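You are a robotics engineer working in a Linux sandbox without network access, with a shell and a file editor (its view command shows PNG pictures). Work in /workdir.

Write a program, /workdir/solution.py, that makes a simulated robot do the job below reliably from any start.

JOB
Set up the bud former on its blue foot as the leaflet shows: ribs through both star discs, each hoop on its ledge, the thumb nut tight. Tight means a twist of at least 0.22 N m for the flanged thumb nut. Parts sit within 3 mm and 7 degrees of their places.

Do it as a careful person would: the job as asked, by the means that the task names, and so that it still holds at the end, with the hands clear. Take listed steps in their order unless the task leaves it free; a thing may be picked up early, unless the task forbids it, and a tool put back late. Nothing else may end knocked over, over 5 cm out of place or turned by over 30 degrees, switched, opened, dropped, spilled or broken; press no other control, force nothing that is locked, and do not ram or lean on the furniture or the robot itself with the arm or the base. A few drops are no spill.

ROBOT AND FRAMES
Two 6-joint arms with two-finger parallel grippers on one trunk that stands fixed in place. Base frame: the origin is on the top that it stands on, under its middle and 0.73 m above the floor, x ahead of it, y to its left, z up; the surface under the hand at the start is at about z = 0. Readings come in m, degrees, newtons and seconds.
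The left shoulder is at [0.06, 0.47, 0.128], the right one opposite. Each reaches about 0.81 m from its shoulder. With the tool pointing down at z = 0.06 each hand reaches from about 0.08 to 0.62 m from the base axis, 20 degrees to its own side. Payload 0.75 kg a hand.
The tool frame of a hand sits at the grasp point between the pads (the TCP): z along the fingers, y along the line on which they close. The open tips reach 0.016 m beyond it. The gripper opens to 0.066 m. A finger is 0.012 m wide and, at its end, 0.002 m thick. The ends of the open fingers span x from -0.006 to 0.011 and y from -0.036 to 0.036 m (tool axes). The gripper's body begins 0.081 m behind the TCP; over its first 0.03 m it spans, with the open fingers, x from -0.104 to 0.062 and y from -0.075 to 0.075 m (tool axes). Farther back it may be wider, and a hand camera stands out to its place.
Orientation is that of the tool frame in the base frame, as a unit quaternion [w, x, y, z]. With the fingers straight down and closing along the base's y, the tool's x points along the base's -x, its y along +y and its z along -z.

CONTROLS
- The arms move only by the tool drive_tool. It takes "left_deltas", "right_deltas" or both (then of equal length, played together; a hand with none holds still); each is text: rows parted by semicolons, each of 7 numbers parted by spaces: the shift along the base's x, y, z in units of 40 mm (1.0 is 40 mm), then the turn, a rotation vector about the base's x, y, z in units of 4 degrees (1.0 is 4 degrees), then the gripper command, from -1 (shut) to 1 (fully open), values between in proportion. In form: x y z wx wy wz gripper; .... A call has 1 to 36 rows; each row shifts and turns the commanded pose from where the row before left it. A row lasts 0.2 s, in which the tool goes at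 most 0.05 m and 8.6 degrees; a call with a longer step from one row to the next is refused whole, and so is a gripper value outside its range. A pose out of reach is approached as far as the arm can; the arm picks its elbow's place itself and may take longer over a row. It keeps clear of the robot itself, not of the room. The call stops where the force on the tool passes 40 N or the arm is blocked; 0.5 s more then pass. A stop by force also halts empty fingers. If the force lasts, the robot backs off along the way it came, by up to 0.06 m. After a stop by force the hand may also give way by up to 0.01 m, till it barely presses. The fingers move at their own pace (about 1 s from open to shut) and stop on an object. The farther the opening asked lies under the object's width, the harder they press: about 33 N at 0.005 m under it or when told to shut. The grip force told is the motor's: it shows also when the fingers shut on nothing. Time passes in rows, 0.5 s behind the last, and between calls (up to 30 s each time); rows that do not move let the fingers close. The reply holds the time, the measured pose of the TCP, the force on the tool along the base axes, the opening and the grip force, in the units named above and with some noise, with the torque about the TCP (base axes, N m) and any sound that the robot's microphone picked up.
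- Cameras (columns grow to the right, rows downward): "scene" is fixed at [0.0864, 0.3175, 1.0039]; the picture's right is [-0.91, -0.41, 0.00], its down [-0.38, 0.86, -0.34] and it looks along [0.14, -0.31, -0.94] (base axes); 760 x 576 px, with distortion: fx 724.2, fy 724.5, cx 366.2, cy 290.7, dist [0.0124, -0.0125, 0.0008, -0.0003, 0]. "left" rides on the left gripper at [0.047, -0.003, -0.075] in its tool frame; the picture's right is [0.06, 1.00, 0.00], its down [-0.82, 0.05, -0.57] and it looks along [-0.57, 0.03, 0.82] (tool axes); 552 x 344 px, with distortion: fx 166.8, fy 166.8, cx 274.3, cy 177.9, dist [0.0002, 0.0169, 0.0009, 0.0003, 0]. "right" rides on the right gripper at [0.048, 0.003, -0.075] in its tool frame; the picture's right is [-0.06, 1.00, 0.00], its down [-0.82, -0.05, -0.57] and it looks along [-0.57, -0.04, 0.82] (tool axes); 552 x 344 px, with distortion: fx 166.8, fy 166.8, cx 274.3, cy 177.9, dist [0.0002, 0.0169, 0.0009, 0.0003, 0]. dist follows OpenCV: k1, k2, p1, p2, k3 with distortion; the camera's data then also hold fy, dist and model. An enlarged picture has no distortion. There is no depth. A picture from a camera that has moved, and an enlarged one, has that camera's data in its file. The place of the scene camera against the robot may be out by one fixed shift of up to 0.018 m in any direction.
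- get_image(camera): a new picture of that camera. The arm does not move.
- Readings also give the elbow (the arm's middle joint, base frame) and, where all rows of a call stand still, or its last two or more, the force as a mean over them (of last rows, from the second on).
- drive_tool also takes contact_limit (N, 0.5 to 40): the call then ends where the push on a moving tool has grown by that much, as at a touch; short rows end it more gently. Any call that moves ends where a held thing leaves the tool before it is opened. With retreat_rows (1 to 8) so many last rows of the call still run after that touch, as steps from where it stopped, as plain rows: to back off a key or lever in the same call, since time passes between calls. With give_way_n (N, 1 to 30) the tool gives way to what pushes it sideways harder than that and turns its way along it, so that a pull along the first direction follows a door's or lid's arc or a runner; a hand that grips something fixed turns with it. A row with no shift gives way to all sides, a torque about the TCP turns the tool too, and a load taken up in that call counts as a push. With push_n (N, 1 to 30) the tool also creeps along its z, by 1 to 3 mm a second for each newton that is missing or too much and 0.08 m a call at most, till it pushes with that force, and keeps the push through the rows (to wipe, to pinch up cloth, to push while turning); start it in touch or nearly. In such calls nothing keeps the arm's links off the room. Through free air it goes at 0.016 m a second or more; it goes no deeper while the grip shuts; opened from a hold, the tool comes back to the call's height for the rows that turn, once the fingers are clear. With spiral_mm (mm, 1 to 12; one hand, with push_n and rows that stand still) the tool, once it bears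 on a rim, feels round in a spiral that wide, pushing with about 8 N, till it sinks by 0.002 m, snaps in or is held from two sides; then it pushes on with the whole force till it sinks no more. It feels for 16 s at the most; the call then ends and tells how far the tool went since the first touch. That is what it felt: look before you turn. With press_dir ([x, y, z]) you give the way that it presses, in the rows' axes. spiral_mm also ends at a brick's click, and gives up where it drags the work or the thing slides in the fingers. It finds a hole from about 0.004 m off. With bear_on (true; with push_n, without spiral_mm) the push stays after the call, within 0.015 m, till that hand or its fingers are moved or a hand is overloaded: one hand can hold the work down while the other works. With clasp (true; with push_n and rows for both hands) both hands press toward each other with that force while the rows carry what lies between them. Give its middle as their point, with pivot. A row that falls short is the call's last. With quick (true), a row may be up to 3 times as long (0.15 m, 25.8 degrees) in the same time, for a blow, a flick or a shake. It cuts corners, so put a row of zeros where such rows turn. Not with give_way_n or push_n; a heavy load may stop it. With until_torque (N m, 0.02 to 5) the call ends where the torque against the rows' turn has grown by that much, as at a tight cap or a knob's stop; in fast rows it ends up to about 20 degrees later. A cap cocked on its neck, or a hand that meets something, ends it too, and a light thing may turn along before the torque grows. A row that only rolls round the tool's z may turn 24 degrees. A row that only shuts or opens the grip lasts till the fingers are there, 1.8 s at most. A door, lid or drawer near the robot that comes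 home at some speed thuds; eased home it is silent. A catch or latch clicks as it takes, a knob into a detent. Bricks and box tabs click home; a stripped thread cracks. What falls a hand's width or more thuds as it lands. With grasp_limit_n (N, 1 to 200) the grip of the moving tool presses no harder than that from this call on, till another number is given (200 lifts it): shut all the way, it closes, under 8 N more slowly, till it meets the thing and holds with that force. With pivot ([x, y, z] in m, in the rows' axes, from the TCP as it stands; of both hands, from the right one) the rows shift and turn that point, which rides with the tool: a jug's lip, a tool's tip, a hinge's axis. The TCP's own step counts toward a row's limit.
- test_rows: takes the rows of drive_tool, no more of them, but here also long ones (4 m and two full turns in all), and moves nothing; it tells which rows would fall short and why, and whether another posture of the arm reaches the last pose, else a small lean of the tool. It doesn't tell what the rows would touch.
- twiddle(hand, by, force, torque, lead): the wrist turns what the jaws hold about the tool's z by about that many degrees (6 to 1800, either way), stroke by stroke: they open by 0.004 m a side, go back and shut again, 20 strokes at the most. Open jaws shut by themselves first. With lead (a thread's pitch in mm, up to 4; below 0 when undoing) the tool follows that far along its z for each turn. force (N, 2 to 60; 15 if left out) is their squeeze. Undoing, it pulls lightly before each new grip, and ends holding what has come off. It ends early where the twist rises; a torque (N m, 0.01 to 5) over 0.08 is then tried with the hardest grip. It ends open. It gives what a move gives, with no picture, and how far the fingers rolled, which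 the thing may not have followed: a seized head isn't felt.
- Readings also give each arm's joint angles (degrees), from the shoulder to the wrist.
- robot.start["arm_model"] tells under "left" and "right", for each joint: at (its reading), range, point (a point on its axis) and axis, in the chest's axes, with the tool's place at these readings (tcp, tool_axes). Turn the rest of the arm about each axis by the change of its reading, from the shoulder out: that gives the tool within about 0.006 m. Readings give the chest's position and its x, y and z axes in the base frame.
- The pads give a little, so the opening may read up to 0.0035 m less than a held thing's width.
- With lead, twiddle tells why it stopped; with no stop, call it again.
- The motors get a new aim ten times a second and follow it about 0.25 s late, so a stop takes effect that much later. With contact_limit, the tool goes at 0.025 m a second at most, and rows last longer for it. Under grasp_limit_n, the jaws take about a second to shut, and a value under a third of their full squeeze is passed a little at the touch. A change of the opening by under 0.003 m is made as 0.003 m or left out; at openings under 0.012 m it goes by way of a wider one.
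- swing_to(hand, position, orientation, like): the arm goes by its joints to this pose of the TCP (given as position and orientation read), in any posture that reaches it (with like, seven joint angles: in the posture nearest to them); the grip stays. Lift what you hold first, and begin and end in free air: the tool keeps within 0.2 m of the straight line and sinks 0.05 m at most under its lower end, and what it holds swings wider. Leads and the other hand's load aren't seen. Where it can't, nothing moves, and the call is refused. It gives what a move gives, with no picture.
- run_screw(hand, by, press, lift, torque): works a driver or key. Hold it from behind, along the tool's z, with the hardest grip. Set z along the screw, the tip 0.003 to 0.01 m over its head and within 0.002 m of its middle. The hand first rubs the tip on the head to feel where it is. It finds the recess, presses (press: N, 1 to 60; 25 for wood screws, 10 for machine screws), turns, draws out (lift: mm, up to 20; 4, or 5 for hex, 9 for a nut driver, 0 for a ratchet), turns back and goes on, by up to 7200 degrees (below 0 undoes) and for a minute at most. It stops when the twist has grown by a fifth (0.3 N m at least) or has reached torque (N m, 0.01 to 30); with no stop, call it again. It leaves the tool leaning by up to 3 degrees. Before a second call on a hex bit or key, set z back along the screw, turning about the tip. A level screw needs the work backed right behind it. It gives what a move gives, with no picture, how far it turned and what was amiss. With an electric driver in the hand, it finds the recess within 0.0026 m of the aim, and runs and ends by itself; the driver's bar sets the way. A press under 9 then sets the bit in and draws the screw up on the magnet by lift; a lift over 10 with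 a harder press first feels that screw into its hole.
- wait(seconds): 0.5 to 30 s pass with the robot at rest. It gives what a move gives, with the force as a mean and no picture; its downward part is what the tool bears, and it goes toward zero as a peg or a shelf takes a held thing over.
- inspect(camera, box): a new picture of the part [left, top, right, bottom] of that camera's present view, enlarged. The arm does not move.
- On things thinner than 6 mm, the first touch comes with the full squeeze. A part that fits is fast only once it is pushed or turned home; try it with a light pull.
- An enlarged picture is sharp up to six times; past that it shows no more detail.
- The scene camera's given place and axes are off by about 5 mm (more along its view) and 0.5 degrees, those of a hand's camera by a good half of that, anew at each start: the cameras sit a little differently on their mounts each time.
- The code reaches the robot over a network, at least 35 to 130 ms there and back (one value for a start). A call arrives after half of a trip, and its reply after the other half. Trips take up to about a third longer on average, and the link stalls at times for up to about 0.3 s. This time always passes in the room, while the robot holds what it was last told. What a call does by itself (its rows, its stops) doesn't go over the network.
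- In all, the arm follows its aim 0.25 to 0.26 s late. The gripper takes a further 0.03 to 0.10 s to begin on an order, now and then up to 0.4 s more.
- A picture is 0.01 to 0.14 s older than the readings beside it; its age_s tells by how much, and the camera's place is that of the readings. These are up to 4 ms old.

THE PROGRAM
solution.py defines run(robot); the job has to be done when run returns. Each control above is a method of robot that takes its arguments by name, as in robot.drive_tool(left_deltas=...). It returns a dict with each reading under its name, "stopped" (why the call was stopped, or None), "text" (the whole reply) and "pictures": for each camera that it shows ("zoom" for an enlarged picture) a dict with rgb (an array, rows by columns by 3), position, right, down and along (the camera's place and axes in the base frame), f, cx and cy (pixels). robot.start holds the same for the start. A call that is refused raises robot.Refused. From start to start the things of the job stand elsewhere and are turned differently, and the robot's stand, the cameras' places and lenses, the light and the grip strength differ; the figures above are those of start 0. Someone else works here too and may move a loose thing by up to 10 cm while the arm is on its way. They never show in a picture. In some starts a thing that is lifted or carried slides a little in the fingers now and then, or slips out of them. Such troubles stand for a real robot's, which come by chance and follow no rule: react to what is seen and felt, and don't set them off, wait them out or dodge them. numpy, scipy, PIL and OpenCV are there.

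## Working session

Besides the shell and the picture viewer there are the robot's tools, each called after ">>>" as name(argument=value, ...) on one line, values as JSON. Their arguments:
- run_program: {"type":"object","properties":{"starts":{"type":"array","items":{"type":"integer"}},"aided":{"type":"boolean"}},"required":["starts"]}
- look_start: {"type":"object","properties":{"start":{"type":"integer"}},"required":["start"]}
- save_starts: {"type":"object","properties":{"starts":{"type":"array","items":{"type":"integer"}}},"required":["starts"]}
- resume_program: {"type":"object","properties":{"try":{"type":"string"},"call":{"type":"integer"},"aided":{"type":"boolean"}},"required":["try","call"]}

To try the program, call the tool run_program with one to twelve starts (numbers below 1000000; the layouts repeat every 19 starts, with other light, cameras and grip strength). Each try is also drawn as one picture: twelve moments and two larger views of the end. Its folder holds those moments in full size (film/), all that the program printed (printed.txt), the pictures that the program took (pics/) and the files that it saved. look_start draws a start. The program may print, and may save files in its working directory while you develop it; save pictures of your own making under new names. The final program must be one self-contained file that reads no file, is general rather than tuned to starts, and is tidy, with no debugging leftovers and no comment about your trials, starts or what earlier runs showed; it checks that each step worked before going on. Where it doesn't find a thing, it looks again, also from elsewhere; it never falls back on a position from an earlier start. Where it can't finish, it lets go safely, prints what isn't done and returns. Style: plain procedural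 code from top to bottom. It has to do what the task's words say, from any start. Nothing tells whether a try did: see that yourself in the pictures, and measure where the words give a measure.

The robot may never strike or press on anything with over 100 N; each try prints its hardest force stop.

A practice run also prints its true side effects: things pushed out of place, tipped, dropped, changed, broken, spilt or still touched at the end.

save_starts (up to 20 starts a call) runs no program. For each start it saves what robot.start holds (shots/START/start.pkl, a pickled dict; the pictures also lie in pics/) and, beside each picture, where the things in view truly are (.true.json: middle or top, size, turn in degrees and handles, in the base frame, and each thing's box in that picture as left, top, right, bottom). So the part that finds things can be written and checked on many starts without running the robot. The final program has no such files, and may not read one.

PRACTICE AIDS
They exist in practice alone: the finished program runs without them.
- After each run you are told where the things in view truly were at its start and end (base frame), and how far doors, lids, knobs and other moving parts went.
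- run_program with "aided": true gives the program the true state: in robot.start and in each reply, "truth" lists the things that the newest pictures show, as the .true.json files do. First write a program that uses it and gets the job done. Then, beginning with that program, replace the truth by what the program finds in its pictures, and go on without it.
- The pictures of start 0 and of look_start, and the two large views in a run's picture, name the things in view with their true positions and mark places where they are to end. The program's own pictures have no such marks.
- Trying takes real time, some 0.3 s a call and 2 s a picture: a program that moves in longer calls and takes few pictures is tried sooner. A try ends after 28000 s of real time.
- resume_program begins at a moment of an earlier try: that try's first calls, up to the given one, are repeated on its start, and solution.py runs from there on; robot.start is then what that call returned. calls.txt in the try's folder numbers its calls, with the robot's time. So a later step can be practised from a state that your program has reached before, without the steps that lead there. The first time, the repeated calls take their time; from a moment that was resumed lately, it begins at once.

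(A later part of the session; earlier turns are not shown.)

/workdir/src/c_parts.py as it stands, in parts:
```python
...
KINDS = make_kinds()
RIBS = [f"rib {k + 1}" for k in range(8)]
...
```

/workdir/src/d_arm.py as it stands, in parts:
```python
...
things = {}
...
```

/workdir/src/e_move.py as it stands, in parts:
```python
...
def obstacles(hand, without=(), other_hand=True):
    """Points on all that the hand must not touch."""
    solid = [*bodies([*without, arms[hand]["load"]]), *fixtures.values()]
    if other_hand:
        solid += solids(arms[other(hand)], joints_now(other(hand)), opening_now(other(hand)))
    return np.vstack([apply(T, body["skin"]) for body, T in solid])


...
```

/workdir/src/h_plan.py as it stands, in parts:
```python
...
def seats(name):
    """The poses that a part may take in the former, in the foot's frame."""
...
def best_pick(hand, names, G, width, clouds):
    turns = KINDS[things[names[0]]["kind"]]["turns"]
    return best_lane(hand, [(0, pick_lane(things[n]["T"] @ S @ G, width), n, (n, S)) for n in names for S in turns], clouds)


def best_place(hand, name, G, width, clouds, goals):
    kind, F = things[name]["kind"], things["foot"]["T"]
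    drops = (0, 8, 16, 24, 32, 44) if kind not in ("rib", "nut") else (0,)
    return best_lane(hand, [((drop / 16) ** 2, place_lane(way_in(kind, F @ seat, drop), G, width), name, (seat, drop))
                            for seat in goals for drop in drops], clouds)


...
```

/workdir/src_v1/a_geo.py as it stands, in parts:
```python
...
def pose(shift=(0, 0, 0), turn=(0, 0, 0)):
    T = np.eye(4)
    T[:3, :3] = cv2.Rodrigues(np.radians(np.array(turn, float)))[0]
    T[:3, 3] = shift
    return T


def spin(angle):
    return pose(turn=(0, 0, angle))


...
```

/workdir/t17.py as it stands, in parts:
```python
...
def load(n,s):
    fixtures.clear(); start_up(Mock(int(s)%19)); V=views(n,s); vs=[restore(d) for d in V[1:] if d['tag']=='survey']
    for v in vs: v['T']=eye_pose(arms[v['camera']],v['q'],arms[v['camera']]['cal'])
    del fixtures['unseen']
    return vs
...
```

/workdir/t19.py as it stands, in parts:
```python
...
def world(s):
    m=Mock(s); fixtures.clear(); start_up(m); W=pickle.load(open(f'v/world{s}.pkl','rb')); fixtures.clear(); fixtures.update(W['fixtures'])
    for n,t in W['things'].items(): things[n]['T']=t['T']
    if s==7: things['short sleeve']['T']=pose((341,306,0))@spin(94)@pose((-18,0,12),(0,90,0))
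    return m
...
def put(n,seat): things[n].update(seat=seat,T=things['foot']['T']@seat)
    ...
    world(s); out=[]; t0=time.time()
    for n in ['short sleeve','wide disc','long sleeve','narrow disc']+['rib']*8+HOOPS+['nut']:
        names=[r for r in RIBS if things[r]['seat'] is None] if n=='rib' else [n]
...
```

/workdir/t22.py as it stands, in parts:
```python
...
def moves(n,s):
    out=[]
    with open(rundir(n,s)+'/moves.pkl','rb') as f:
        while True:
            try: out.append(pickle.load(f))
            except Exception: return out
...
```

```bash
cd /workdir && cat > t29.py <<'E'
from t19 import *
for s in map(int,sys.argv[1:]):
    world(s); F=things['foot']['T']; print('layout',s,F[:2,3].round(),'rack x',[round(things[r]['T'][0,3]) for r in RIBS], 'y',round(things[RIBS[0]]['T'][1,3]))
    for n in ['short sleeve','wide disc','long sleeve','narrow disc']: put(n,seats(n)[0])
    gs=KINDS['rib']['grasps']
    picks={}
    for h in arms:
        cl={n:obstacles(h,[n],False) for n in RIBS}
        picks[h]=np.array([[best_pick(h,[n],G,w,cl)[0] for n in RIBS] for c,w,G in gs])
    saved={r:things[r]['T'] for r in RIBS}
    for k,a in enumerate((0,-45,45,-90,90,-135,135,180)):
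        seat=pose((0,0,16))@spin(a); row=[]
        n=RIBS[k]
        for h in arms:
            cl={n:obstacles(h,[n],False)}
            pl=np.array([c+best_place(h,n,G,w,cl,[seat])[0] for c,w,G in gs])
            tot=(pl[:,None]+picks[h]).min(0)
            row.append('%s place %.1f (%d) by rib %s'%(h[0],pl.min(),np.isfinite(pl).sum(),' '.join('%3.0f'%v if v<99 else '  -' for v in tot)))
        print('%5d'%a,' | '.join(row),flush=True)
        put(n,seat)
E
(python3 t29.py 0 1 10 > /tmp/a1 &  python3 t29.py 6 3 4 > /tmp/a2; wait); cat /tmp/a1 /tmp/a2
```

```text
layout 0 [325. -31.] rack x [234, 270, 306, 342, 378, 414, 450, 486] y 158
    0 l place 3.9 (4) by rib   4   4   4   4   4   4   4   4 | r place 2.2 (13) by rib   -   -   -   -   -   -   -   -
  -45 l place inf (0) by rib   -   -   -   -   -   -   -   - | r place 0.3 (45) by rib   2   2   2   2   2   4   2   2
   45 l place 1.1 (9) by rib   3   3   3   3   3   3   -   - | r place inf (0) by rib   -   -   -   -   -   -   -   -
  -90 l place inf (0) by rib   -   -   -   -   -   -   -   - | r place 0.3 (42) by rib   2   2   2   2   2   4   2   3
   90 l place 0.6 (46) by rib   2   2   2   3   3   3   -   - | r place inf (0) by rib   -   -   -   -   -   -   -   -
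 -135 l place inf (0) by rib   -   -   -   -   -   -   -   - | r place 0.4 (42) by rib   2   2   2   2   2   5   3   4
  135 l place 0.4 (45) by rib   2   2   2   3   3   4   -   - | r place 1.0 (9) by rib   3   3   4   5   -   -   -   -
  180 l place 0.4 (21) by rib   2   3   3   3   3   3   -   - | r place 0.3 (23) by rib   2   2   2   2   2   4   3   -
layout 1 [323. -29.] rack x [74, 110, 146, 181, 217, 253, 289, 325] y 137
    0 l place 3.8 (4) by rib   -   -   -   -   -   4   4   4 | r place 2.2 (14) by rib   -   -   -   -   -   -   -   -
  -45 l place inf (0) by rib   -   -   -   -   -   -   -   - | r place 0.3 (33) by rib   -   2   1   1   2   2   2   2
   45 l place 0.5 (35) by rib   -   2   2   2   2   3   3   3 | r place inf (0) by rib   -   -   -   -   -   -   -   -
  -90 l place inf (0) by rib   -   -   -   -   -   -   -   - | r place 0.3 (42) by rib   -   2   1   1   2   2   2   2
   90 l place 0.7 (11) by rib   -   3   3   3   3   3   3   3 | r place inf (0) by rib   -   -   -   -   -   -   -   -
 -135 l place inf (0) by rib   -   -   -   -   -   -   -   - | r place 0.4 (42) by rib   -   2   2   2   2   2   2   2
  135 l place 0.4 (45) by rib   -   2   2   2   2   3   3   3 | r place 1.1 (8) by rib   -   3   3   3   4   4   4   -
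  180 l place 0.3 (19) by rib   -   1   1   1   2   3   3   3 | r place 0.3 (22) by rib   -   2   1   1   2   2   2   2
layout 10 [365.  21.] rack x [280, 316, 352, 388, 424, 460, 496, 532] y 206
    0 l place 3.3 (6) by rib   3   3   3   3   3   3   4   4 | r place 4.2 (4) by rib   -   -   -   -   -   -   -   -
  -45 l place inf (0) by rib   -   -   -   -   -   -   -   - | r place 1.1 (34) by rib   3   5   6   -   -   -   -   -
   45 l place 1.0 (9) by rib   3   2   2   3   3   3   -   - | r place inf (0) by rib   -   -   -   -   -   -   -   -
  -90 l place inf (0) by rib   -   -   -   -   -   -   -   - | r place 0.3 (43) by rib   2   4   5   -   -   -   -   -
   90 l place 0.3 (45) by rib   2   2   2   2   3   3   -   - | r place inf (0) by rib   -   -   -   -   -   -   -   -
 -135 l place inf (0) by rib   -   -   -   -   -   -   -   - | r place 0.4 (36) by rib   2   5   5   -   -   -   -   -
  135 l place 0.4 (29) by rib   2   2   2   2   3   -   -   - | r place inf (0) by rib   -   -   -   -   -   -   -   -
  180 l place 0.3 (40) by rib   2   2   2   2   3   3   -   - | r place 0.3 (36) by rib   2   4   5   -   -   -   -   -
layout 6 [321. -35.] rack x [197, 233, 269, 305, 340, 376, 412, 448] y 127
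    0 l place 3.9 (4) by rib   -   4   4   4   4   4   4   4 | r place 1.9 (15) by rib   -   -   -   -   -   -   -   -
  -45 l place inf (0) by rib   -   -   -   -   -   -   -   - | r place 0.3 (40) by rib   2   2   2   2   2   6   4   3
   45 l place 1.1 (10) by rib   3   5   3   3   4   5   4   - | r place inf (0) by rib   -   -   -   -   -   -   -   -
  -90 l place inf (0) by rib   -   -   -   -   -   -   -   - | r place 0.3 (42) by rib   2   2   2   2   2   6   4   3
   90 l place 0.7 (11) by rib   3   4   3   3   3   5   3   - | r place inf (0) by rib   -   -   -   -   -   -   -   -
 -135 l place inf (0) by rib   -   -   -   -   -   -   -   - | r place 0.4 (42) by rib   2   2   2   2   2   6   4   4
  135 l place 0.4 (45) by rib   2   4   3   3   3   5   4   - | r place 0.9 (9) by rib   3   3   3   3   5   -   -   -
  180 l place 0.4 (18) by rib   2   4   3   3   3   5   3   - | r place 0.3 (22) by rib   2   2   2   2   2   6   4   -
layout 3 [371. -27.] rack x [113, 149, 185, 220, 256, 291, 327, 362] y 136
    0 l place 5.0 (2) by rib   -   -   -   -   -   5   5   5 | r place 3.3 (6) by rib   -   -   -   -   -   -   -   -
  -45 l place inf (0) by rib   -   -   -   -   -   -   -   - | r place 0.5 (42) by rib   2   1   1   1   2   2   2   5
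   45 l place 1.6 (27) by rib   2   2   3   3   -   4   4   - | r place inf (0) by rib   -   -   -   -   -   -   -   -
  -90 l place inf (0) by rib   -   -   -   -   -   -   -   - | r place 0.3 (42) by rib   1   1   1   1   1   2   2   4
   90 l place 0.5 (11) by rib   3   3   3   3   3   3   3   3 | r place inf (0) by rib   -   -   -   -   -   -   -   -
 -135 l place inf (0) by rib   -   -   -   -   -   -   -   - | r place 0.4 (23) by rib   2   2   2   2   2   2   2   5
  135 l place 0.4 (42) by rib   2   2   2   2   3   3   3   3 | r place inf (0) by rib   -   -   -   -   -   -   -   -
  180 l place 0.4 (40) by rib   1   1   1   1   2   3   3   3 | r place 0.3 (42) by rib   1   1   1   1   1   2   2   4
layout 4 [322.  18.] rack x [195, 230, 266, 302, 338, 374, 410, 446] y 201
    0 l place 2.4 (9) by rib   3   3   3   3   3   3   3   3 | r place 3.6 (6) by rib   -   -   -   -   -   -   -   -
  -45 l place inf (0) by rib   -   -   -   -   -   -   -   - | r place 0.4 (41) by rib   1   2   2   3   5   5   -   5
   45 l place 0.9 (8) by rib   2   2   3   3   3   3   3   3 | r place inf (0) by rib   -   -   -   -   -   -   -   -
  -90 l place inf (0) by rib   -   -   -   -   -   -   -   - | r place 0.3 (43) by rib   2   2   2   2   5   5   -   5
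   90 l place 0.9 (9) by rib   2   2   3   2   2   2   3   3 | r place inf (0) by rib   -   -   -   -   -   -   -   -
 -135 l place 1.5 (4) by rib   4   4   -   -   -   -   -   4 | r place 0.4 (44) by rib   2   2   2   2   5   6   -   6
  135 l place 0.4 (43) by rib   1   2   2   2   2   2   2   4 | r place inf (0) by rib   -   -   -   -   -   -   -   -
  180 l place 0.3 (22) by rib   1   1   2   2   2   2   3   3 | r place 0.3 (20) by rib   2   2   2   2   6   6   -   -
```

```bash
cd /workdir && python3 - <<'E'
from dev import *
import glob
R=[]
for r in glob.glob('runs/01[78]_start*/moves.pkl'):
  f=open(r,'rb')
  while True:
    try: m=pickle.load(f)
    except Exception: break
    if m['free'] and len(m['path'])<14:
        p=m['path']; R.append(np.r_[p[-1]-p[0],m['after']-p[-1],len(p),p[-1]])
R=np.array(R); print(len(R))
for j,name in enumerate('waist shoulder elbow roll pitch twist'.split()):
    print(name)
    for lo,hi in ((-99,-3),(-3,-1.5),(-1.5,-1),(-1,-.5),(-.5,-.2),(-.2,.2),(.2,.5),(.5,1),(1,1.5),(1.5,3),(3,99)):
        k=(R[:,j]>=lo)&(R[:,j]<hi)&(np.abs(R[:,6:12]).max(1)<2.5)
        if k.sum()>2: print('  d %5.1f..%5.1f n%3d mean %5.2f sd %4.2f'%(lo,hi,k.sum(),R[k,6+j].mean(),R[k,6+j].std()))
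E
```

```text
144
waist
  d -99.0.. -3.0 n 11 mean -0.08 sd 0.16
  d  -3.0.. -1.5 n  7 mean -0.03 sd 0.16
  d  -1.5.. -1.0 n  6 mean  0.01 sd 0.04
  d  -1.0.. -0.5 n 17 mean -0.01 sd 0.10
  d  -0.5.. -0.2 n 11 mean -0.03 sd 0.13
  d  -0.2..  0.2 n 45 mean -0.01 sd 0.07
  d   0.2..  0.5 n 11 mean  0.02 sd 0.09
  d   0.5..  1.0 n 10 mean -0.01 sd 0.08
  d   1.0..  1.5 n  4 mean  0.01 sd 0.12
  d   1.5..  3.0 n  3 mean  0.02 sd 0.10
  d   3.0.. 99.0 n 17 mean  0.03 sd 0.08
shoulder
  d -99.0.. -3.0 n 10 mean  0.00 sd 0.14
  d  -3.0.. -1.5 n  7 mean  0.13 sd 0.27
  d  -1.5.. -1.0 n  5 mean -0.09 sd 0.21
  d  -1.0.. -0.5 n 21 mean  0.09 sd 0.21
  d  -0.5.. -0.2 n 14 mean  0.23 sd 0.21
  d  -0.2..  0.2 n 12 mean  0.07 sd 0.20
  d   0.2..  0.5 n 12 mean  0.06 sd 0.23
  d   0.5..  1.0 n  9 mean  0.05 sd 0.13
  d   1.0..  1.5 n 12 mean  0.07 sd 0.19
  d   1.5..  3.0 n 22 mean  0.15 sd 0.26
  d   3.0.. 99.0 n 18 mean -0.05 sd 0.36
elbow
  d -99.0.. -3.0 n  5 mean  0.08 sd 0.41
  d  -3.0.. -1.5 n 11 mean -0.10 sd 0.22
  d  -1.5.. -1.0 n  4 mean -0.37 sd 1.07
  d  -0.5.. -0.2 n  3 mean -0.39 sd 0.61
  d  -0.2..  0.2 n  7 mean -0.20 sd 0.23
  d   0.2..  0.5 n  3 mean  0.04 sd 0.27
  d   0.5..  1.0 n  4 mean  0.11 sd 0.11
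  d   1.0..  1.5 n 20 mean  0.00 sd 0.25
  d   1.5..  3.0 n 36 mean -0.03 sd 0.35
  d   3.0.. 99.0 n 47 mean -0.07 sd 0.33
roll
  d -99.0.. -3.0 n  4 mean -0.04 sd 0.17
  d  -3.0.. -1.5 n  6 mean  0.02 sd 0.14
  d  -1.0.. -0.5 n  9 mean -0.07 sd 0.15
  d  -0.5.. -0.2 n 24 mean  0.03 sd 0.12
  d  -0.2..  0.2 n 58 mean -0.02 sd 0.12
  d   0.2..  0.5 n 17 mean  0.06 sd 0.15
  d   0.5..  1.0 n 13 mean  0.04 sd 0.14
  d   1.0..  1.5 n  5 mean -0.04 sd 0.34
  d   1.5..  3.0 n  3 mean -0.24 sd 0.18
pitch
  d -99.0.. -3.0 n 54 mean -0.03 sd 0.23
  d  -3.0.. -1.5 n 51 mean  0.00 sd 0.27
  d  -1.5.. -1.0 n 10 mean -0.02 sd 0.24
  d  -1.0.. -0.5 n  7 mean  0.07 sd 0.36
  d  -0.5.. -0.2 n  3 mean  0.14 sd 0.26
  d  -0.2..  0.2 n  4 mean -0.03 sd 0.28
  d   3.0.. 99.0 n 10 mean  0.10 sd 0.18
twist
  d -99.0.. -3.0 n  7 mean  0.00 sd 0.30
  d  -3.0.. -1.5 n  8 mean -0.13 sd 0.13
  d  -1.5.. -1.0 n  4 mean  0.03 sd 0.15
  d  -1.0.. -0.5 n 11 mean -0.04 sd 0.17
  d  -0.5.. -0.2 n 13 mean -0.13 sd 0.15
  d  -0.2..  0.2 n 53 mean -0.02 sd 0.16
  d   0.2..  0.5 n 21 mean -0.00 sd 0.22
  d   0.5..  1.0 n 11 mean  0.06 sd 0.14
  d   1.0..  1.5 n  3 mean -0.11 sd 0.14
  d   1.5..  3.0 n  9 mean -0.01 sd 0.17
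```

```bash
cd /workdir && ls && wc -l src/* && cat build.sh
```

```text
__pycache__
build.sh
dev.py
dry.py
exp.py
exp_rib.py
exp_t.py
lg.sh
lib0.py
mont.py
pics
runs
shots
sm.py
solution.py
src
src_v1
start0
sv.py
t1.py
t10.py
t11.py
t12.py
t13.py
t14.py
t15.py
t16.py
t17.py
t18.py
t19.py
t2.py
t20.py
t21.py
t22.py
t23.py
t24.py
t25.py
t26.py
t27.py
t28.py
t29.py
t3.py
t4.py
t5.py
t6.py
t7.py
t8.py
t9.py
v
  153 src/a_geo.py
  157 src/b_fit.py
  112 src/c_parts.py
   89 src/d_arm.py
   33 src/d_arm_old.txt
  209 src/e_move.py
  117 src/f_look.py
  178 src/g_find.py
   93 src/h_plan.py
  185 src/i_act.py
   93 src/z_debug.py
 1419 total
#!/bin/bash
# build.sh [exp.py] [state files...]
cd /workdir; cat src/[a-y]_*.py src/z_debug.py ${1:-exp.py} > solution.py; shift
if [ -n "$1" ]; then echo "RESUME = [" >> solution.py; for f in "$@"; do echo "'$(base64 -w0 $f)'," >> solution.py; done; echo "]" >> solution.py; fi
python3 -m py_compile solution.py
```

```bash
cd /workdir && cat src/a_geo.py src/b_fit.py src/c_parts.py
```

```text
from itertools import product

import cv2
import numpy as np
from scipy.optimize import least_squares
from scipy.spatial import ConvexHull
from scipy.spatial.transform import Rotation

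# Lengths are in millimetres and angles in degrees. A pose is a 4 x 4 matrix.

X, Y, Z = np.eye(3)
SAME = np.eye(4)


# ---------------------------------------------------------------- poses

def pose(shift=(0, 0, 0), turn=(0, 0, 0)):
    T = np.eye(4)
    T[:3, :3] = cv2.Rodrigues(np.radians(np.array(turn, float)))[0]
    T[:3, 3] = shift
    return T


def spin(angle):
    return pose(turn=(0, 0, angle))


def inv(T):
    return np.linalg.inv(T)


def apply(T, points):
    return np.asarray(points, float) @ T[:3, :3].T + T[:3, 3]


def turn_of(T):
    axis = np.array([T[2, 1] - T[1, 2], T[0, 2] - T[2, 0], T[1, 0] - T[0, 1]]) / 2
    return np.degrees(axis if norm(axis) < 1e-3 and np.trace(T) > 3 else cv2.Rodrigues(T[:3, :3].copy())[0][:, 0])


def norm(v):
    return np.sqrt(np.square(v).sum(-1))


def unit(v):
    return v / np.maximum(norm(v), 1e-9)[..., None]


def azimuth(v):
    return np.degrees(np.arctan2(v[1], v[0]))


def heading(angle):
    return np.array([np.cos(np.radians(angle)), np.sin(np.radians(angle)), 0.0])


def wrap(angle, period=360):
    return (angle + period / 2) % period - period / 2


def tilt_of(T):
    return np.degrees(np.arccos(np.clip(T[2, 2], -1, 1)))


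def nudged(T, step):
    """T shifted by step[:3] and turned about its own origin by step[3:], in the outer frame's axes."""
    N = pose(turn=step[3:]) @ T
    N[:3, 3] = T[:3, 3] + step[:3]
    return N


def gap(A, B):
    """The step that nudges pose A onto pose B."""
    return np.r_[B[:3, 3] - A[:3, 3], turn_of(B @ inv(A))]


# ---------------------------------------------------------------- shapes

def prism(outline, z0, z1):
    return np.array([[x, y, z] for z in (z0, z1) for x, y in outline], float)


def block(x0, x1, y0, y1, z0, z1):
    return prism([(x0, y0), (x1, y0), (x1, y1), (x0, y1)], z0, z1)


def circle(radius, sides=48, start=0):
    return [radius * heading(start + 360 * k / sides)[:2] for k in range(sides)]


def rod(radius, z0, z1, sides=32):
    return prism(circle(radius, sides), z0, z1)


def around(pieces, count):
    return [apply(spin(360 * k / count), p) for k in range(count) for p in pieces]


def shape(pieces, spacing=1.5):
    """A rigid body made of convex pieces: their bounding planes, and points on its edges and on its skin."""
    planes, rows, skin = [], [], []
    for index, corners in enumerate(pieces):
        hull = ConvexHull(corners)
        planes.append(hull.equations[np.unique(hull.equations.round(4) + 0.0, axis=0, return_index=True)[1]])
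        for face, neighbours in enumerate(hull.neighbors):
            triangle = corners[hull.simplices[face]]
            count = int(norm(triangle - np.roll(triangle, 1, 0)).max() / (2.5 * spacing)) + 1
            i, j = np.triu_indices(count + 1)
            skin.append(np.stack([i, j - i, count - j], 1) @ triangle / count)
            for k, other in enumerate(neighbours):
                n1, n2 = hull.equations[face, :3], hull.equations[other, :3]
                if other > face and n1 @ n2 < 0.9995:
                    a, b = np.delete(triangle, k, 0)
                    count = max(1, round(norm(b - a) / spacing))
                    rows += [[index, *a + (b - a) * (m + 0.5) / count, *unit(b - a), *n1, *n2] for m in range(count)]
    rows, corners = np.array(rows), np.vstack(pieces)
    for index, p in enumerate(planes):
        rows = rows[((rows[:, 1:4] @ p[:, :3].T + p[:, 3]).max(1) > 0.02) | (rows[:, 0] == index)]
    skin = np.vstack([corners, *skin])
    skin = skin[np.unique((skin // (2.5 * spacing)).astype(int), axis=0, return_index=True)[1]]
    middle = (corners.min(0) + corners.max(0)) / 2
    return dict(planes=planes, points=rows[:, 1:4], along=rows[:, 4:7], n1=rows[:, 7:10], n2=rows[:, 10:],
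                corners=corners, skin=skin, middle=middle, radius=norm(corners - middle).max())


def hidden(points, eye, bodies):
    """Which points one of the (shape, pose) bodies hides from the eye."""
    out = np.zeros(len(points), bool)
    for body, T in bodies:
        e, p = apply(inv(T), eye), apply(inv(T), points)
        near = np.flatnonzero(~out & (norm(np.cross(unit(p - e), body["middle"] - e)) < body["radius"]))
        for planes in body["planes"] if len(near) else ():
            start = planes[:, :3] @ e + planes[:, 3] + 0.1
            end = p[near] @ planes[:, :3].T + planes[:, 3] + 0.1
            cross = start / np.where(np.abs(start - end) < 1e-9, 1e-9, start - end)
            enter = np.where(start > 0, np.where(end < 0, cross, 2), 0).max(1)
            leave = np.where((start <= 0) & (end > 0), cross, 1).min(1)
            out[near] |= enter < leave
    return out


def clearance(bodies, cloud):
    """How near the (shape, pose) bodies come to the table or to a point of the cloud, 40 at the most."""
    least = 40
    for body, T in bodies:
        offset = cloud - apply(T, body["middle"])
        near = apply(inv(T), cloud[np.einsum("ij,ij->i", offset, offset) < (body["radius"] + least) ** 2])
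        least = min(least, apply(T, body["corners"])[:, 2].min())
        for planes in body["planes"] if len(near) else ():
            least = min(least, (planes[:, :3] @ near.T + planes[:, 3:]).max(0).min())
        if least < 0:
            break
    return least


# ---------------------------------------------------------------- fitting shapes to pictures

def make_view(picture):
    """A picture with its camera's pose and its colour gradients."""
    T = np.eye(4)
    axes = np.stack([picture["right"], picture["down"], picture["along"]], 1)
    T[:3, :3] = Rotation.from_matrix(axes).as_matrix()
    T[:3, 3] = np.array(picture["position"]) * 1000
    rgb = np.ascontiguousarray(picture["rgb"])
    soft = cv2.GaussianBlur(np.sqrt(rgb.astype(np.float32) + 8) * 16, (0, 0), 0.9)
    slopes = np.dstack([cv2.Sobel(soft, -1, 1, 0, scale=0.125), cv2.Sobel(soft, -1, 0, 1, scale=0.125)])
    return dict(T=T, rgb=rgb, slopes=slopes, f=np.array([picture["f"], picture.get("fy", picture["f"])]),
                centre=np.array([picture["cx"], picture["cy"]]), dist=picture.get("dist"))


def project(view, points):
    p = apply(inv(view["T"]), points)
    xy = p[..., :2] / np.maximum(p[..., 2:], 1e-3)
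    if view["dist"] is not None:
        k1, k2, p1, p2, _ = view["dist"]
        xy = np.clip(xy, -3, 3)
        x, y, r2 = xy[..., 0], xy[..., 1], (xy ** 2).sum(-1)
        s = 1 + k1 * r2 + k2 * r2 ** 2
        xy = np.stack([x * s + 2 * p1 * x * y + p2 * (r2 + 2 * x * x), y * s + p1 * (r2 + 2 * y * y) + 2 * p2 * x * y], -1)
    return xy * view["f"] + view["centre"]


def in_frame(view, uv, margin=3):
    size = np.array(view["rgb"].shape[1::-1])
    return ((uv >= margin) & (uv < size - margin)).all(-1)


def sample(image, uv):
    uv = uv.astype(np.float32)
    return cv2.remap(image, uv[..., 0], uv[..., 1], cv2.INTER_LINEAR, borderMode=cv2.BORDER_CONSTANT)


def edge_strength(view, uv, normal):
    """How sharply the colour changes along the normals, less a share of its change across them."""
    gx, gy = sample(view["slopes"][..., :3], uv), sample(view["slopes"][..., 3:], uv)
    nx, ny = normal[..., :1], normal[..., 1:]
    return np.maximum(norm(gx * nx + gy * ny) - 0.7 * norm(gx * ny - gy * nx), 0)


def seen_edges(view, bodies, others=(), most=900):
    """Points and directions along those edges of the (shape, pose) bodies that the view should show."""
    eye, points, along = view["T"][:3, 3], [], []
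    for body, T in bodies:
        ray = unit(apply(inv(T), eye) - body["points"])
        f1, f2 = (ray * body["n1"]).sum(1) > 0, (ray * body["n2"]).sum(1) > 0
        sharp = (body["n1"] * body["n2"]).sum(1) < 0.7
        keep = ((f1 != f2) | (sharp & f1)) & (np.abs((ray * body["along"]).sum(1)) < 0.97)
        points.append(apply(T, body["points"][keep]))
        along.append(body["along"][keep] @ T[:3, :3].T)
    points, along = np.vstack(points), np.vstack(along)
    keep = np.flatnonzero(in_frame(view, project(view, points)))
    keep = np.random.default_rng(0).permutation(keep)[:2 * most]
    keep = keep[~hidden(points[keep], eye, [*bodies, *others])][:most]
    return points[keep], along[keep]


def edge_normals(view, points, along):
    uv = project(view, points)
    d = unit(project(view, points + 0.2 * along) - uv)
    return uv, np.stack([-d[..., 1], d[..., 0]], -1)


def edge_offsets(view, uv, normal, reach):
    """For each point, how many pixels along its normal the likeliest edge lies, and how plain it is."""
    steps = np.arange(-np.ceil(reach) - 1, np.ceil(reach) + 1.1, 0.5)
    s = edge_strength(view, uv[:, None] + normal[:, None] * steps[:, None], normal[:, None])
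    left, mid, right = s[:, :-2], s[:, 1:-1], s[:, 2:]
    plain = mid / (mid + 3.0) * ((mid >= left) & (mid > right) & (mid > 0.8))
    best = (plain * np.exp(-0.5 * (steps[1:-1] / (0.7 * reach)) ** 2)).argmax(1)
    k = np.arange(len(uv)), best
    fine = 0.25 * (right[k] - left[k]) / np.maximum(2 * mid[k] - left[k] - right[k], 1e-6)
    return steps[1:-1][best] + np.clip(fine, -0.25, 0.25), plain[k]


def fit(views, parts, T, spread, others=(), reaches=(8, 5, 3, 2), prior=None):
    """Refine the pose T of a group of (shape, pose within the group) parts on the edges in the views.

    spread is the doubt about the prior pose, as six numbers or as a covariance. Returns the pose, the share of
    the expected edges that the pictures bear out, and the covariance that is left.
    """
    prior = T if prior is None else prior
    spread = np.array(spread, float)
    trust = np.diag(spread ** -2.0) if spread.ndim == 1 else np.linalg.inv(spread)
    info, share = trust, 0.0
    for stage, reach in enumerate(reaches):
        if stage in (0, 2):
            edges = [seen_edges(v, [(b, T @ P) for b, P in parts], [*others, *v.get("fingers", ())]) for v in views]
            edges = [(v, apply(inv(T), p), a @ T[:3, :3]) for v, (p, a) in zip(views, edges) if len(p) >= 8]
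        if not edges:
            break
        for _ in range(3):
            rows, offsets, plains = [], [], []
            for view, local, along in edges:
                points = apply(T, local)
                uv, normal = edge_normals(view, points, along @ T[:3, :3].T)
                offset, plain = edge_offsets(view, uv, normal, reach)
                slope = np.stack([((project(view, points + 0.05 * e) - uv) * normal).sum(1) * 20 for e in (X, Y, Z)], 1)
                rows.append(np.hstack([slope, np.radians(np.cross(points - T[:3, 3], slope))]))
                offsets.append(offset)
                plains.append(plain)
            J, offset, plain = np.vstack(rows), np.concatenate(offsets), np.concatenate(plains)
            step = np.zeros(6)
            for _ in range(4):
                miss = offset - J @ step
                weight = plain / (1 + (miss / (0.35 * reach)) ** 2) ** 2 * min(1, 150 / len(plain))
                info = trust + J.T @ (J * weight[:, None])
                step = np.linalg.solve(info, J.T @ (weight * offset) + trust @ gap(T, prior))
            T = nudged(T, step)
            share = np.mean((plain > 0.25) & (np.abs(miss) < 1.2))
    return T, share, np.linalg.inv(info)


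def edge_maps(view, blur):
    """Edge strength for each of eight directions, spread over a few pixels."""
    if ("maps", blur) not in view:
        gx, gy, maps = view["slopes"][..., :3], view["slopes"][..., 3:], []
        for k in range(8):
            nx, ny = heading(22.5 * k)[:2].astype(np.float32)
            s = np.maximum(norm(gx * nx + gy * ny) - 1.5 * norm(gx * ny - gy * nx), 0)
            s = cv2.GaussianBlur(s / (s + 5), (0, 0), blur)
            maps.append(s - cv2.GaussianBlur(s, (0, 0), 4 * blur))
        view["maps", blur] = np.array(maps)
    return view["maps", blur]


def slide(view, parts, poses, reach, others=(), blur=1.5, keep=3, most=300, weight=1):
    """Slide the parts' outline over the picture by up to reach pixels, for each pose; the best few results."""
    maps, reach, found = edge_maps(view, blur), int(reach), []
    padded = np.pad(maps, ((0, 0), (reach, reach), (reach, reach)))
    for T in poses:
        points, along = seen_edges(view, [(b, T @ P) for b, P in parts], [*others, *view.get("fingers", ())], most)
        if len(points) < 8:
            continue
        uv, normal = edge_normals(view, points, along)
        kinds = np.round(np.degrees(np.arctan2(normal[:, 1], normal[:, 0])) / 22.5).astype(int) % 8
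        score = sum(padded[k, v:v + 2 * reach + 1, u:u + 2 * reach + 1] for k, (u, v) in zip(kinds, uv.round().astype(int)))
        score = score * np.float32(weight) / len(points)
        depth = np.median(apply(inv(view["T"]), points)[:, 2])
        peaks = np.argwhere((score > 0) & (score == cv2.dilate(score, np.ones((7, 7), np.uint8))))
        for v, u in peaks[np.argsort(-score[tuple(peaks.T)])[:keep]]:
            shift = view["T"][:3, :2] @ ((np.array([u, v]) - reach) / view["f"] * depth)
            found.append((score[v, u], pose(shift) @ T))
    return [T for _, T in sorted(found, key=lambda f: -f[0])[:keep]]


def match(view, parts, poses, reach, spread, others=(), keep=3):
    """Search round the poses and refine the best few; the one that the picture bears out best."""
    fits = [fit([view], parts, T, spread, others, (6, 4, 3, 2), min(poses, key=lambda P: norm(gap(P, T))))
            for T in slide(view, parts, poses, reach, others, keep=keep)]
    return max(fits, key=lambda f: f[1], default=(poses[0], 0.0, np.diag(np.full(6, 1e4))))


# ---------------------------------------------------------------- the parts of the kit

PLATE_TOP, SOCKET_TOP, SQUARE_TOP, ROD_TOP, RIB_TOP = 16.0, 27.9, 153.7, 172.0, 156.0
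RACK_TOP, RACK_PITCH = 12.0, 36.0
RACK_MIDDLE = pose((-33, -3.5 * RACK_PITCH, RACK_TOP))


def foot_pieces():
    walls = [block(16.8, 49.5, 3.43, 6.3, PLATE_TOP, SOCKET_TOP), block(16.8, 49.5, -6.3, -3.43, PLATE_TOP, SOCKET_TOP),
             block(16.8, 19.68, -3.43, 3.43, PLATE_TOP, SOCKET_TOP), block(46.65, 49.5, -3.43, 3.43, PLATE_TOP, SOCKET_TOP)]
    tip = np.vstack([rod(3.94, SQUARE_TOP, ROD_TOP - 0.9, 24), rod(3.04, SQUARE_TOP, ROD_TOP, 24)])
    return [block(-4.82, 4.82, -4.82, 4.82, PLATE_TOP, SQUARE_TOP), tip, rod(75, 0, PLATE_TOP - 1.5, 72)] + around(walls, 8)


def disc_pieces(radius):
    """Eight teeth round a core with a square hole. The slots lie at whole multiples of 45 degrees."""
    mouth = np.degrees(np.arcsin(3.4 / radius))
    a, b = (19.3, 3.4), apply(spin(45), (19.3, -3.4, 0))[:2]
    tooth = prism([a, *[radius * heading(t)[:2] for t in np.linspace(mouth, 45 - mouth, 6)], b], 0, 8)
    half = np.array([(5.3, 5.3), a, b, 19.3 * heading(45)[:2]])
    return around([prism([*half, *half * (1, -1)], 0, 8)], 4) + around([tooth], 8)


def rib_pieces():
    """x runs outward from the former's axis and z upward from the end of the tab."""
    outlines = [[(46, 0), (46, 14.85)], [(46, 14.85), (62.2, 26.8), (70.85, 42.2), (72, 55.2)],
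                [(66.1, 55.2), (66.1, 62.5), (63.55, 76.3), (59, 89.3)],
                [(53.1, 89.3), (53.1, 95.6), (49.1, 108.6), (43.1, 119.75)], [(37.1, 119.75), (37.1, 125.6), (27.9, 140)]]
    return [np.array([(r, y, z) for r, z in [(20, o[0][1]), *o, (20, o[-1][1])] for y in (-3, 3)], float) for o in outlines]


def rack_pieces():
    """The board and sockets that the ribs come in, with the first rib's frame at the origin."""
    sockets = [block(16.5, 49.4, k * RACK_PITCH - 5.3, k * RACK_PITCH + 5.3, 0, 13.1) for k in range(8)]
    return [block(-2.8, 69, -20, 7 * RACK_PITCH + 20, -RACK_TOP, 0)] + sockets


def hoop_pieces(radius):
    wire = [(radius + r, 0, z) for r, z in circle(1.6, 8)]
    return around([np.vstack([wire, apply(spin(10), wire)])], 36)


def grasp(point, lean, depth, flip=0, side=0):
    """The tool's pose on a part: it closes along the part's y on the point, which lies depth beyond the TCP."""
    return pose(point, (side, 0, 0)) @ pose(turn=(0, 180 - lean, 0)) @ spin(flip) @ pose((-2.5, 0, -depth))


def sleeve_kind(height):
    ends = [SAME, pose((0, 0, height), (0, 180, 0))]
    return dict(pieces=[rod(12, 0, height), rod(7.45, -0.1, height + 0.1)],
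                turns=[end @ spin(a) for end in ends for a in range(0, 360, 15)],
                rests={height: [SAME], 12: [spin(a) @ pose((-height / 2, 0, 12), (0, 90, 0)) for a in range(0, 180, 12)]},
                grasps=[(0.0, 24, grasp((0, 0, height - 11), lean, 8)) for lean in range(-100, 101, 10)])


def disc_kind(radius):
    """A disc is wider than the jaws, so they pinch two or three of its teeth by the outer corners."""
    grasps = []
    for teeth in (2, 3):
        x, y, _ = radius * heading(22.5 * teeth - np.degrees(np.arcsin(3.4 / radius)))
        for lean, flip, low, turn in product(range(-10, 51, 10), (0, 180), (-2, 1.5), (0, 45)) if y < 30 else ():
            G = grasp((0, 0, 0), lean, 16, flip)
            pad = apply(G, np.vstack([np.linspace((a, 0, 16), (b, 0, -29.4), 90) for a, b in ((-2.6, -19.5), (7.6, 16.4))]))
            lift = low - pad[:, 2].min()
            front = pad[np.abs(pad[:, 2] + lift - 4) < 4, 0].max()
            cost = abs(lean - 15) / 30 + (low > 0) + (teeth == 2)
            grasps.append((cost, 2 * y, spin(turn + 22.5 * teeth) @ pose((2.8 - x - front, 0, lift)) @ G))
    return dict(pieces=disc_pieces(radius), turns=[spin(a) for a in range(0, 360, 90)], grasps=grasps,
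                rests={z + 8: [pose((0, 0, z), (0, 0, a)) for a in range(0, 45, 5)] for z in (24, 0)})


def rib_kind():
    grasps = [(abs(lean + 15) / 40 + (z - 70) / 80, 6, grasp((r, 0, z), lean, 8, flip))
              for (r, z), lean, flip in product(((28, 126), (33, 113), (41, 100), (49, 84), (55, 68)), range(-80, 41, 10), (0, 180))]
    return dict(pieces=rib_pieces(), turns=[SAME], grasps=grasps,
                rests={6: [spin(a) @ pose((0, 0, 3), (side, 0, 0)) @ pose((-46, 0, -70)) for side in (90, -90) for a in range(0, 360, 5)]})


def hoop_kind(radius):
    grasps = [(abs(lean) / 30 + abs(side) / 20, 4, grasp((0, radius, 0), lean, 11.5, flip, side))
              for lean, flip, side in product(range(-30, 31, 15), (0, 180), (0, -15, -24, -33))]
    return dict(pieces=hoop_pieces(radius), turns=[spin(a) for a in range(0, 360, 10)],
                grasps=grasps, rests={z: [pose((0, 0, z))] for z in (30, 2)})


def nut_kind():
    return dict(pieces=[rod(27, 0, 3.8), rod(15, 3.8, 20, 12), rod(4.5, -0.1, 20.1)],
                turns=[spin(a) for a in range(0, 360, 30)], rests={4: [spin(a) for a in (0, 10, 20)]},
                grasps=[(abs(lean) / 8, 29, spin(15) @ grasp((0, 0, 13), lean, 10)) for lean in range(-30, 31, 10)])


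def make_kinds():
    """For each kind of part: its shape, the turns that map it onto itself, its ways to rest and to be held."""
    kinds = {"short sleeve": sleeve_kind(36), "long sleeve": sleeve_kind(52),
             "wide disc": disc_kind(42), "narrow disc": disc_kind(33), "rib": rib_kind(),
             "large hoop": hoop_kind(69.5), "middle hoop": hoop_kind(56.5), "small hoop": hoop_kind(40.5),
             "nut": nut_kind(), "foot": dict(pieces=foot_pieces()),
             "rack": dict(pieces=rack_pieces(), rests={18: [spin(a) @ RACK_MIDDLE for a in range(0, 180, 2)]})}
    for kind in kinds.values():
        kind["body"] = shape(kind["pieces"])
        kind["hull"] = shape([np.vstack(kind["pieces"])], 10)
    return kinds


KINDS = make_kinds()
RIBS = [f"rib {k + 1}" for k in range(8)]
HOOPS = ["large hoop", "middle hoop", "small hoop"]
SEAT_HEIGHTS = {"short sleeve": PLATE_TOP, "wide disc": 52, "long sleeve": 60, "narrow disc": 112, "rib": PLATE_TOP,
                "large hoop": 73, "middle hoop": 107, "small hoop": 137.5, "nut": RIB_TOP}
LEAFLET = shape([apply(pose(turn=(0, 30.5, 0)), block(0, 1, -212, 212, 0, 300))], 5)
```

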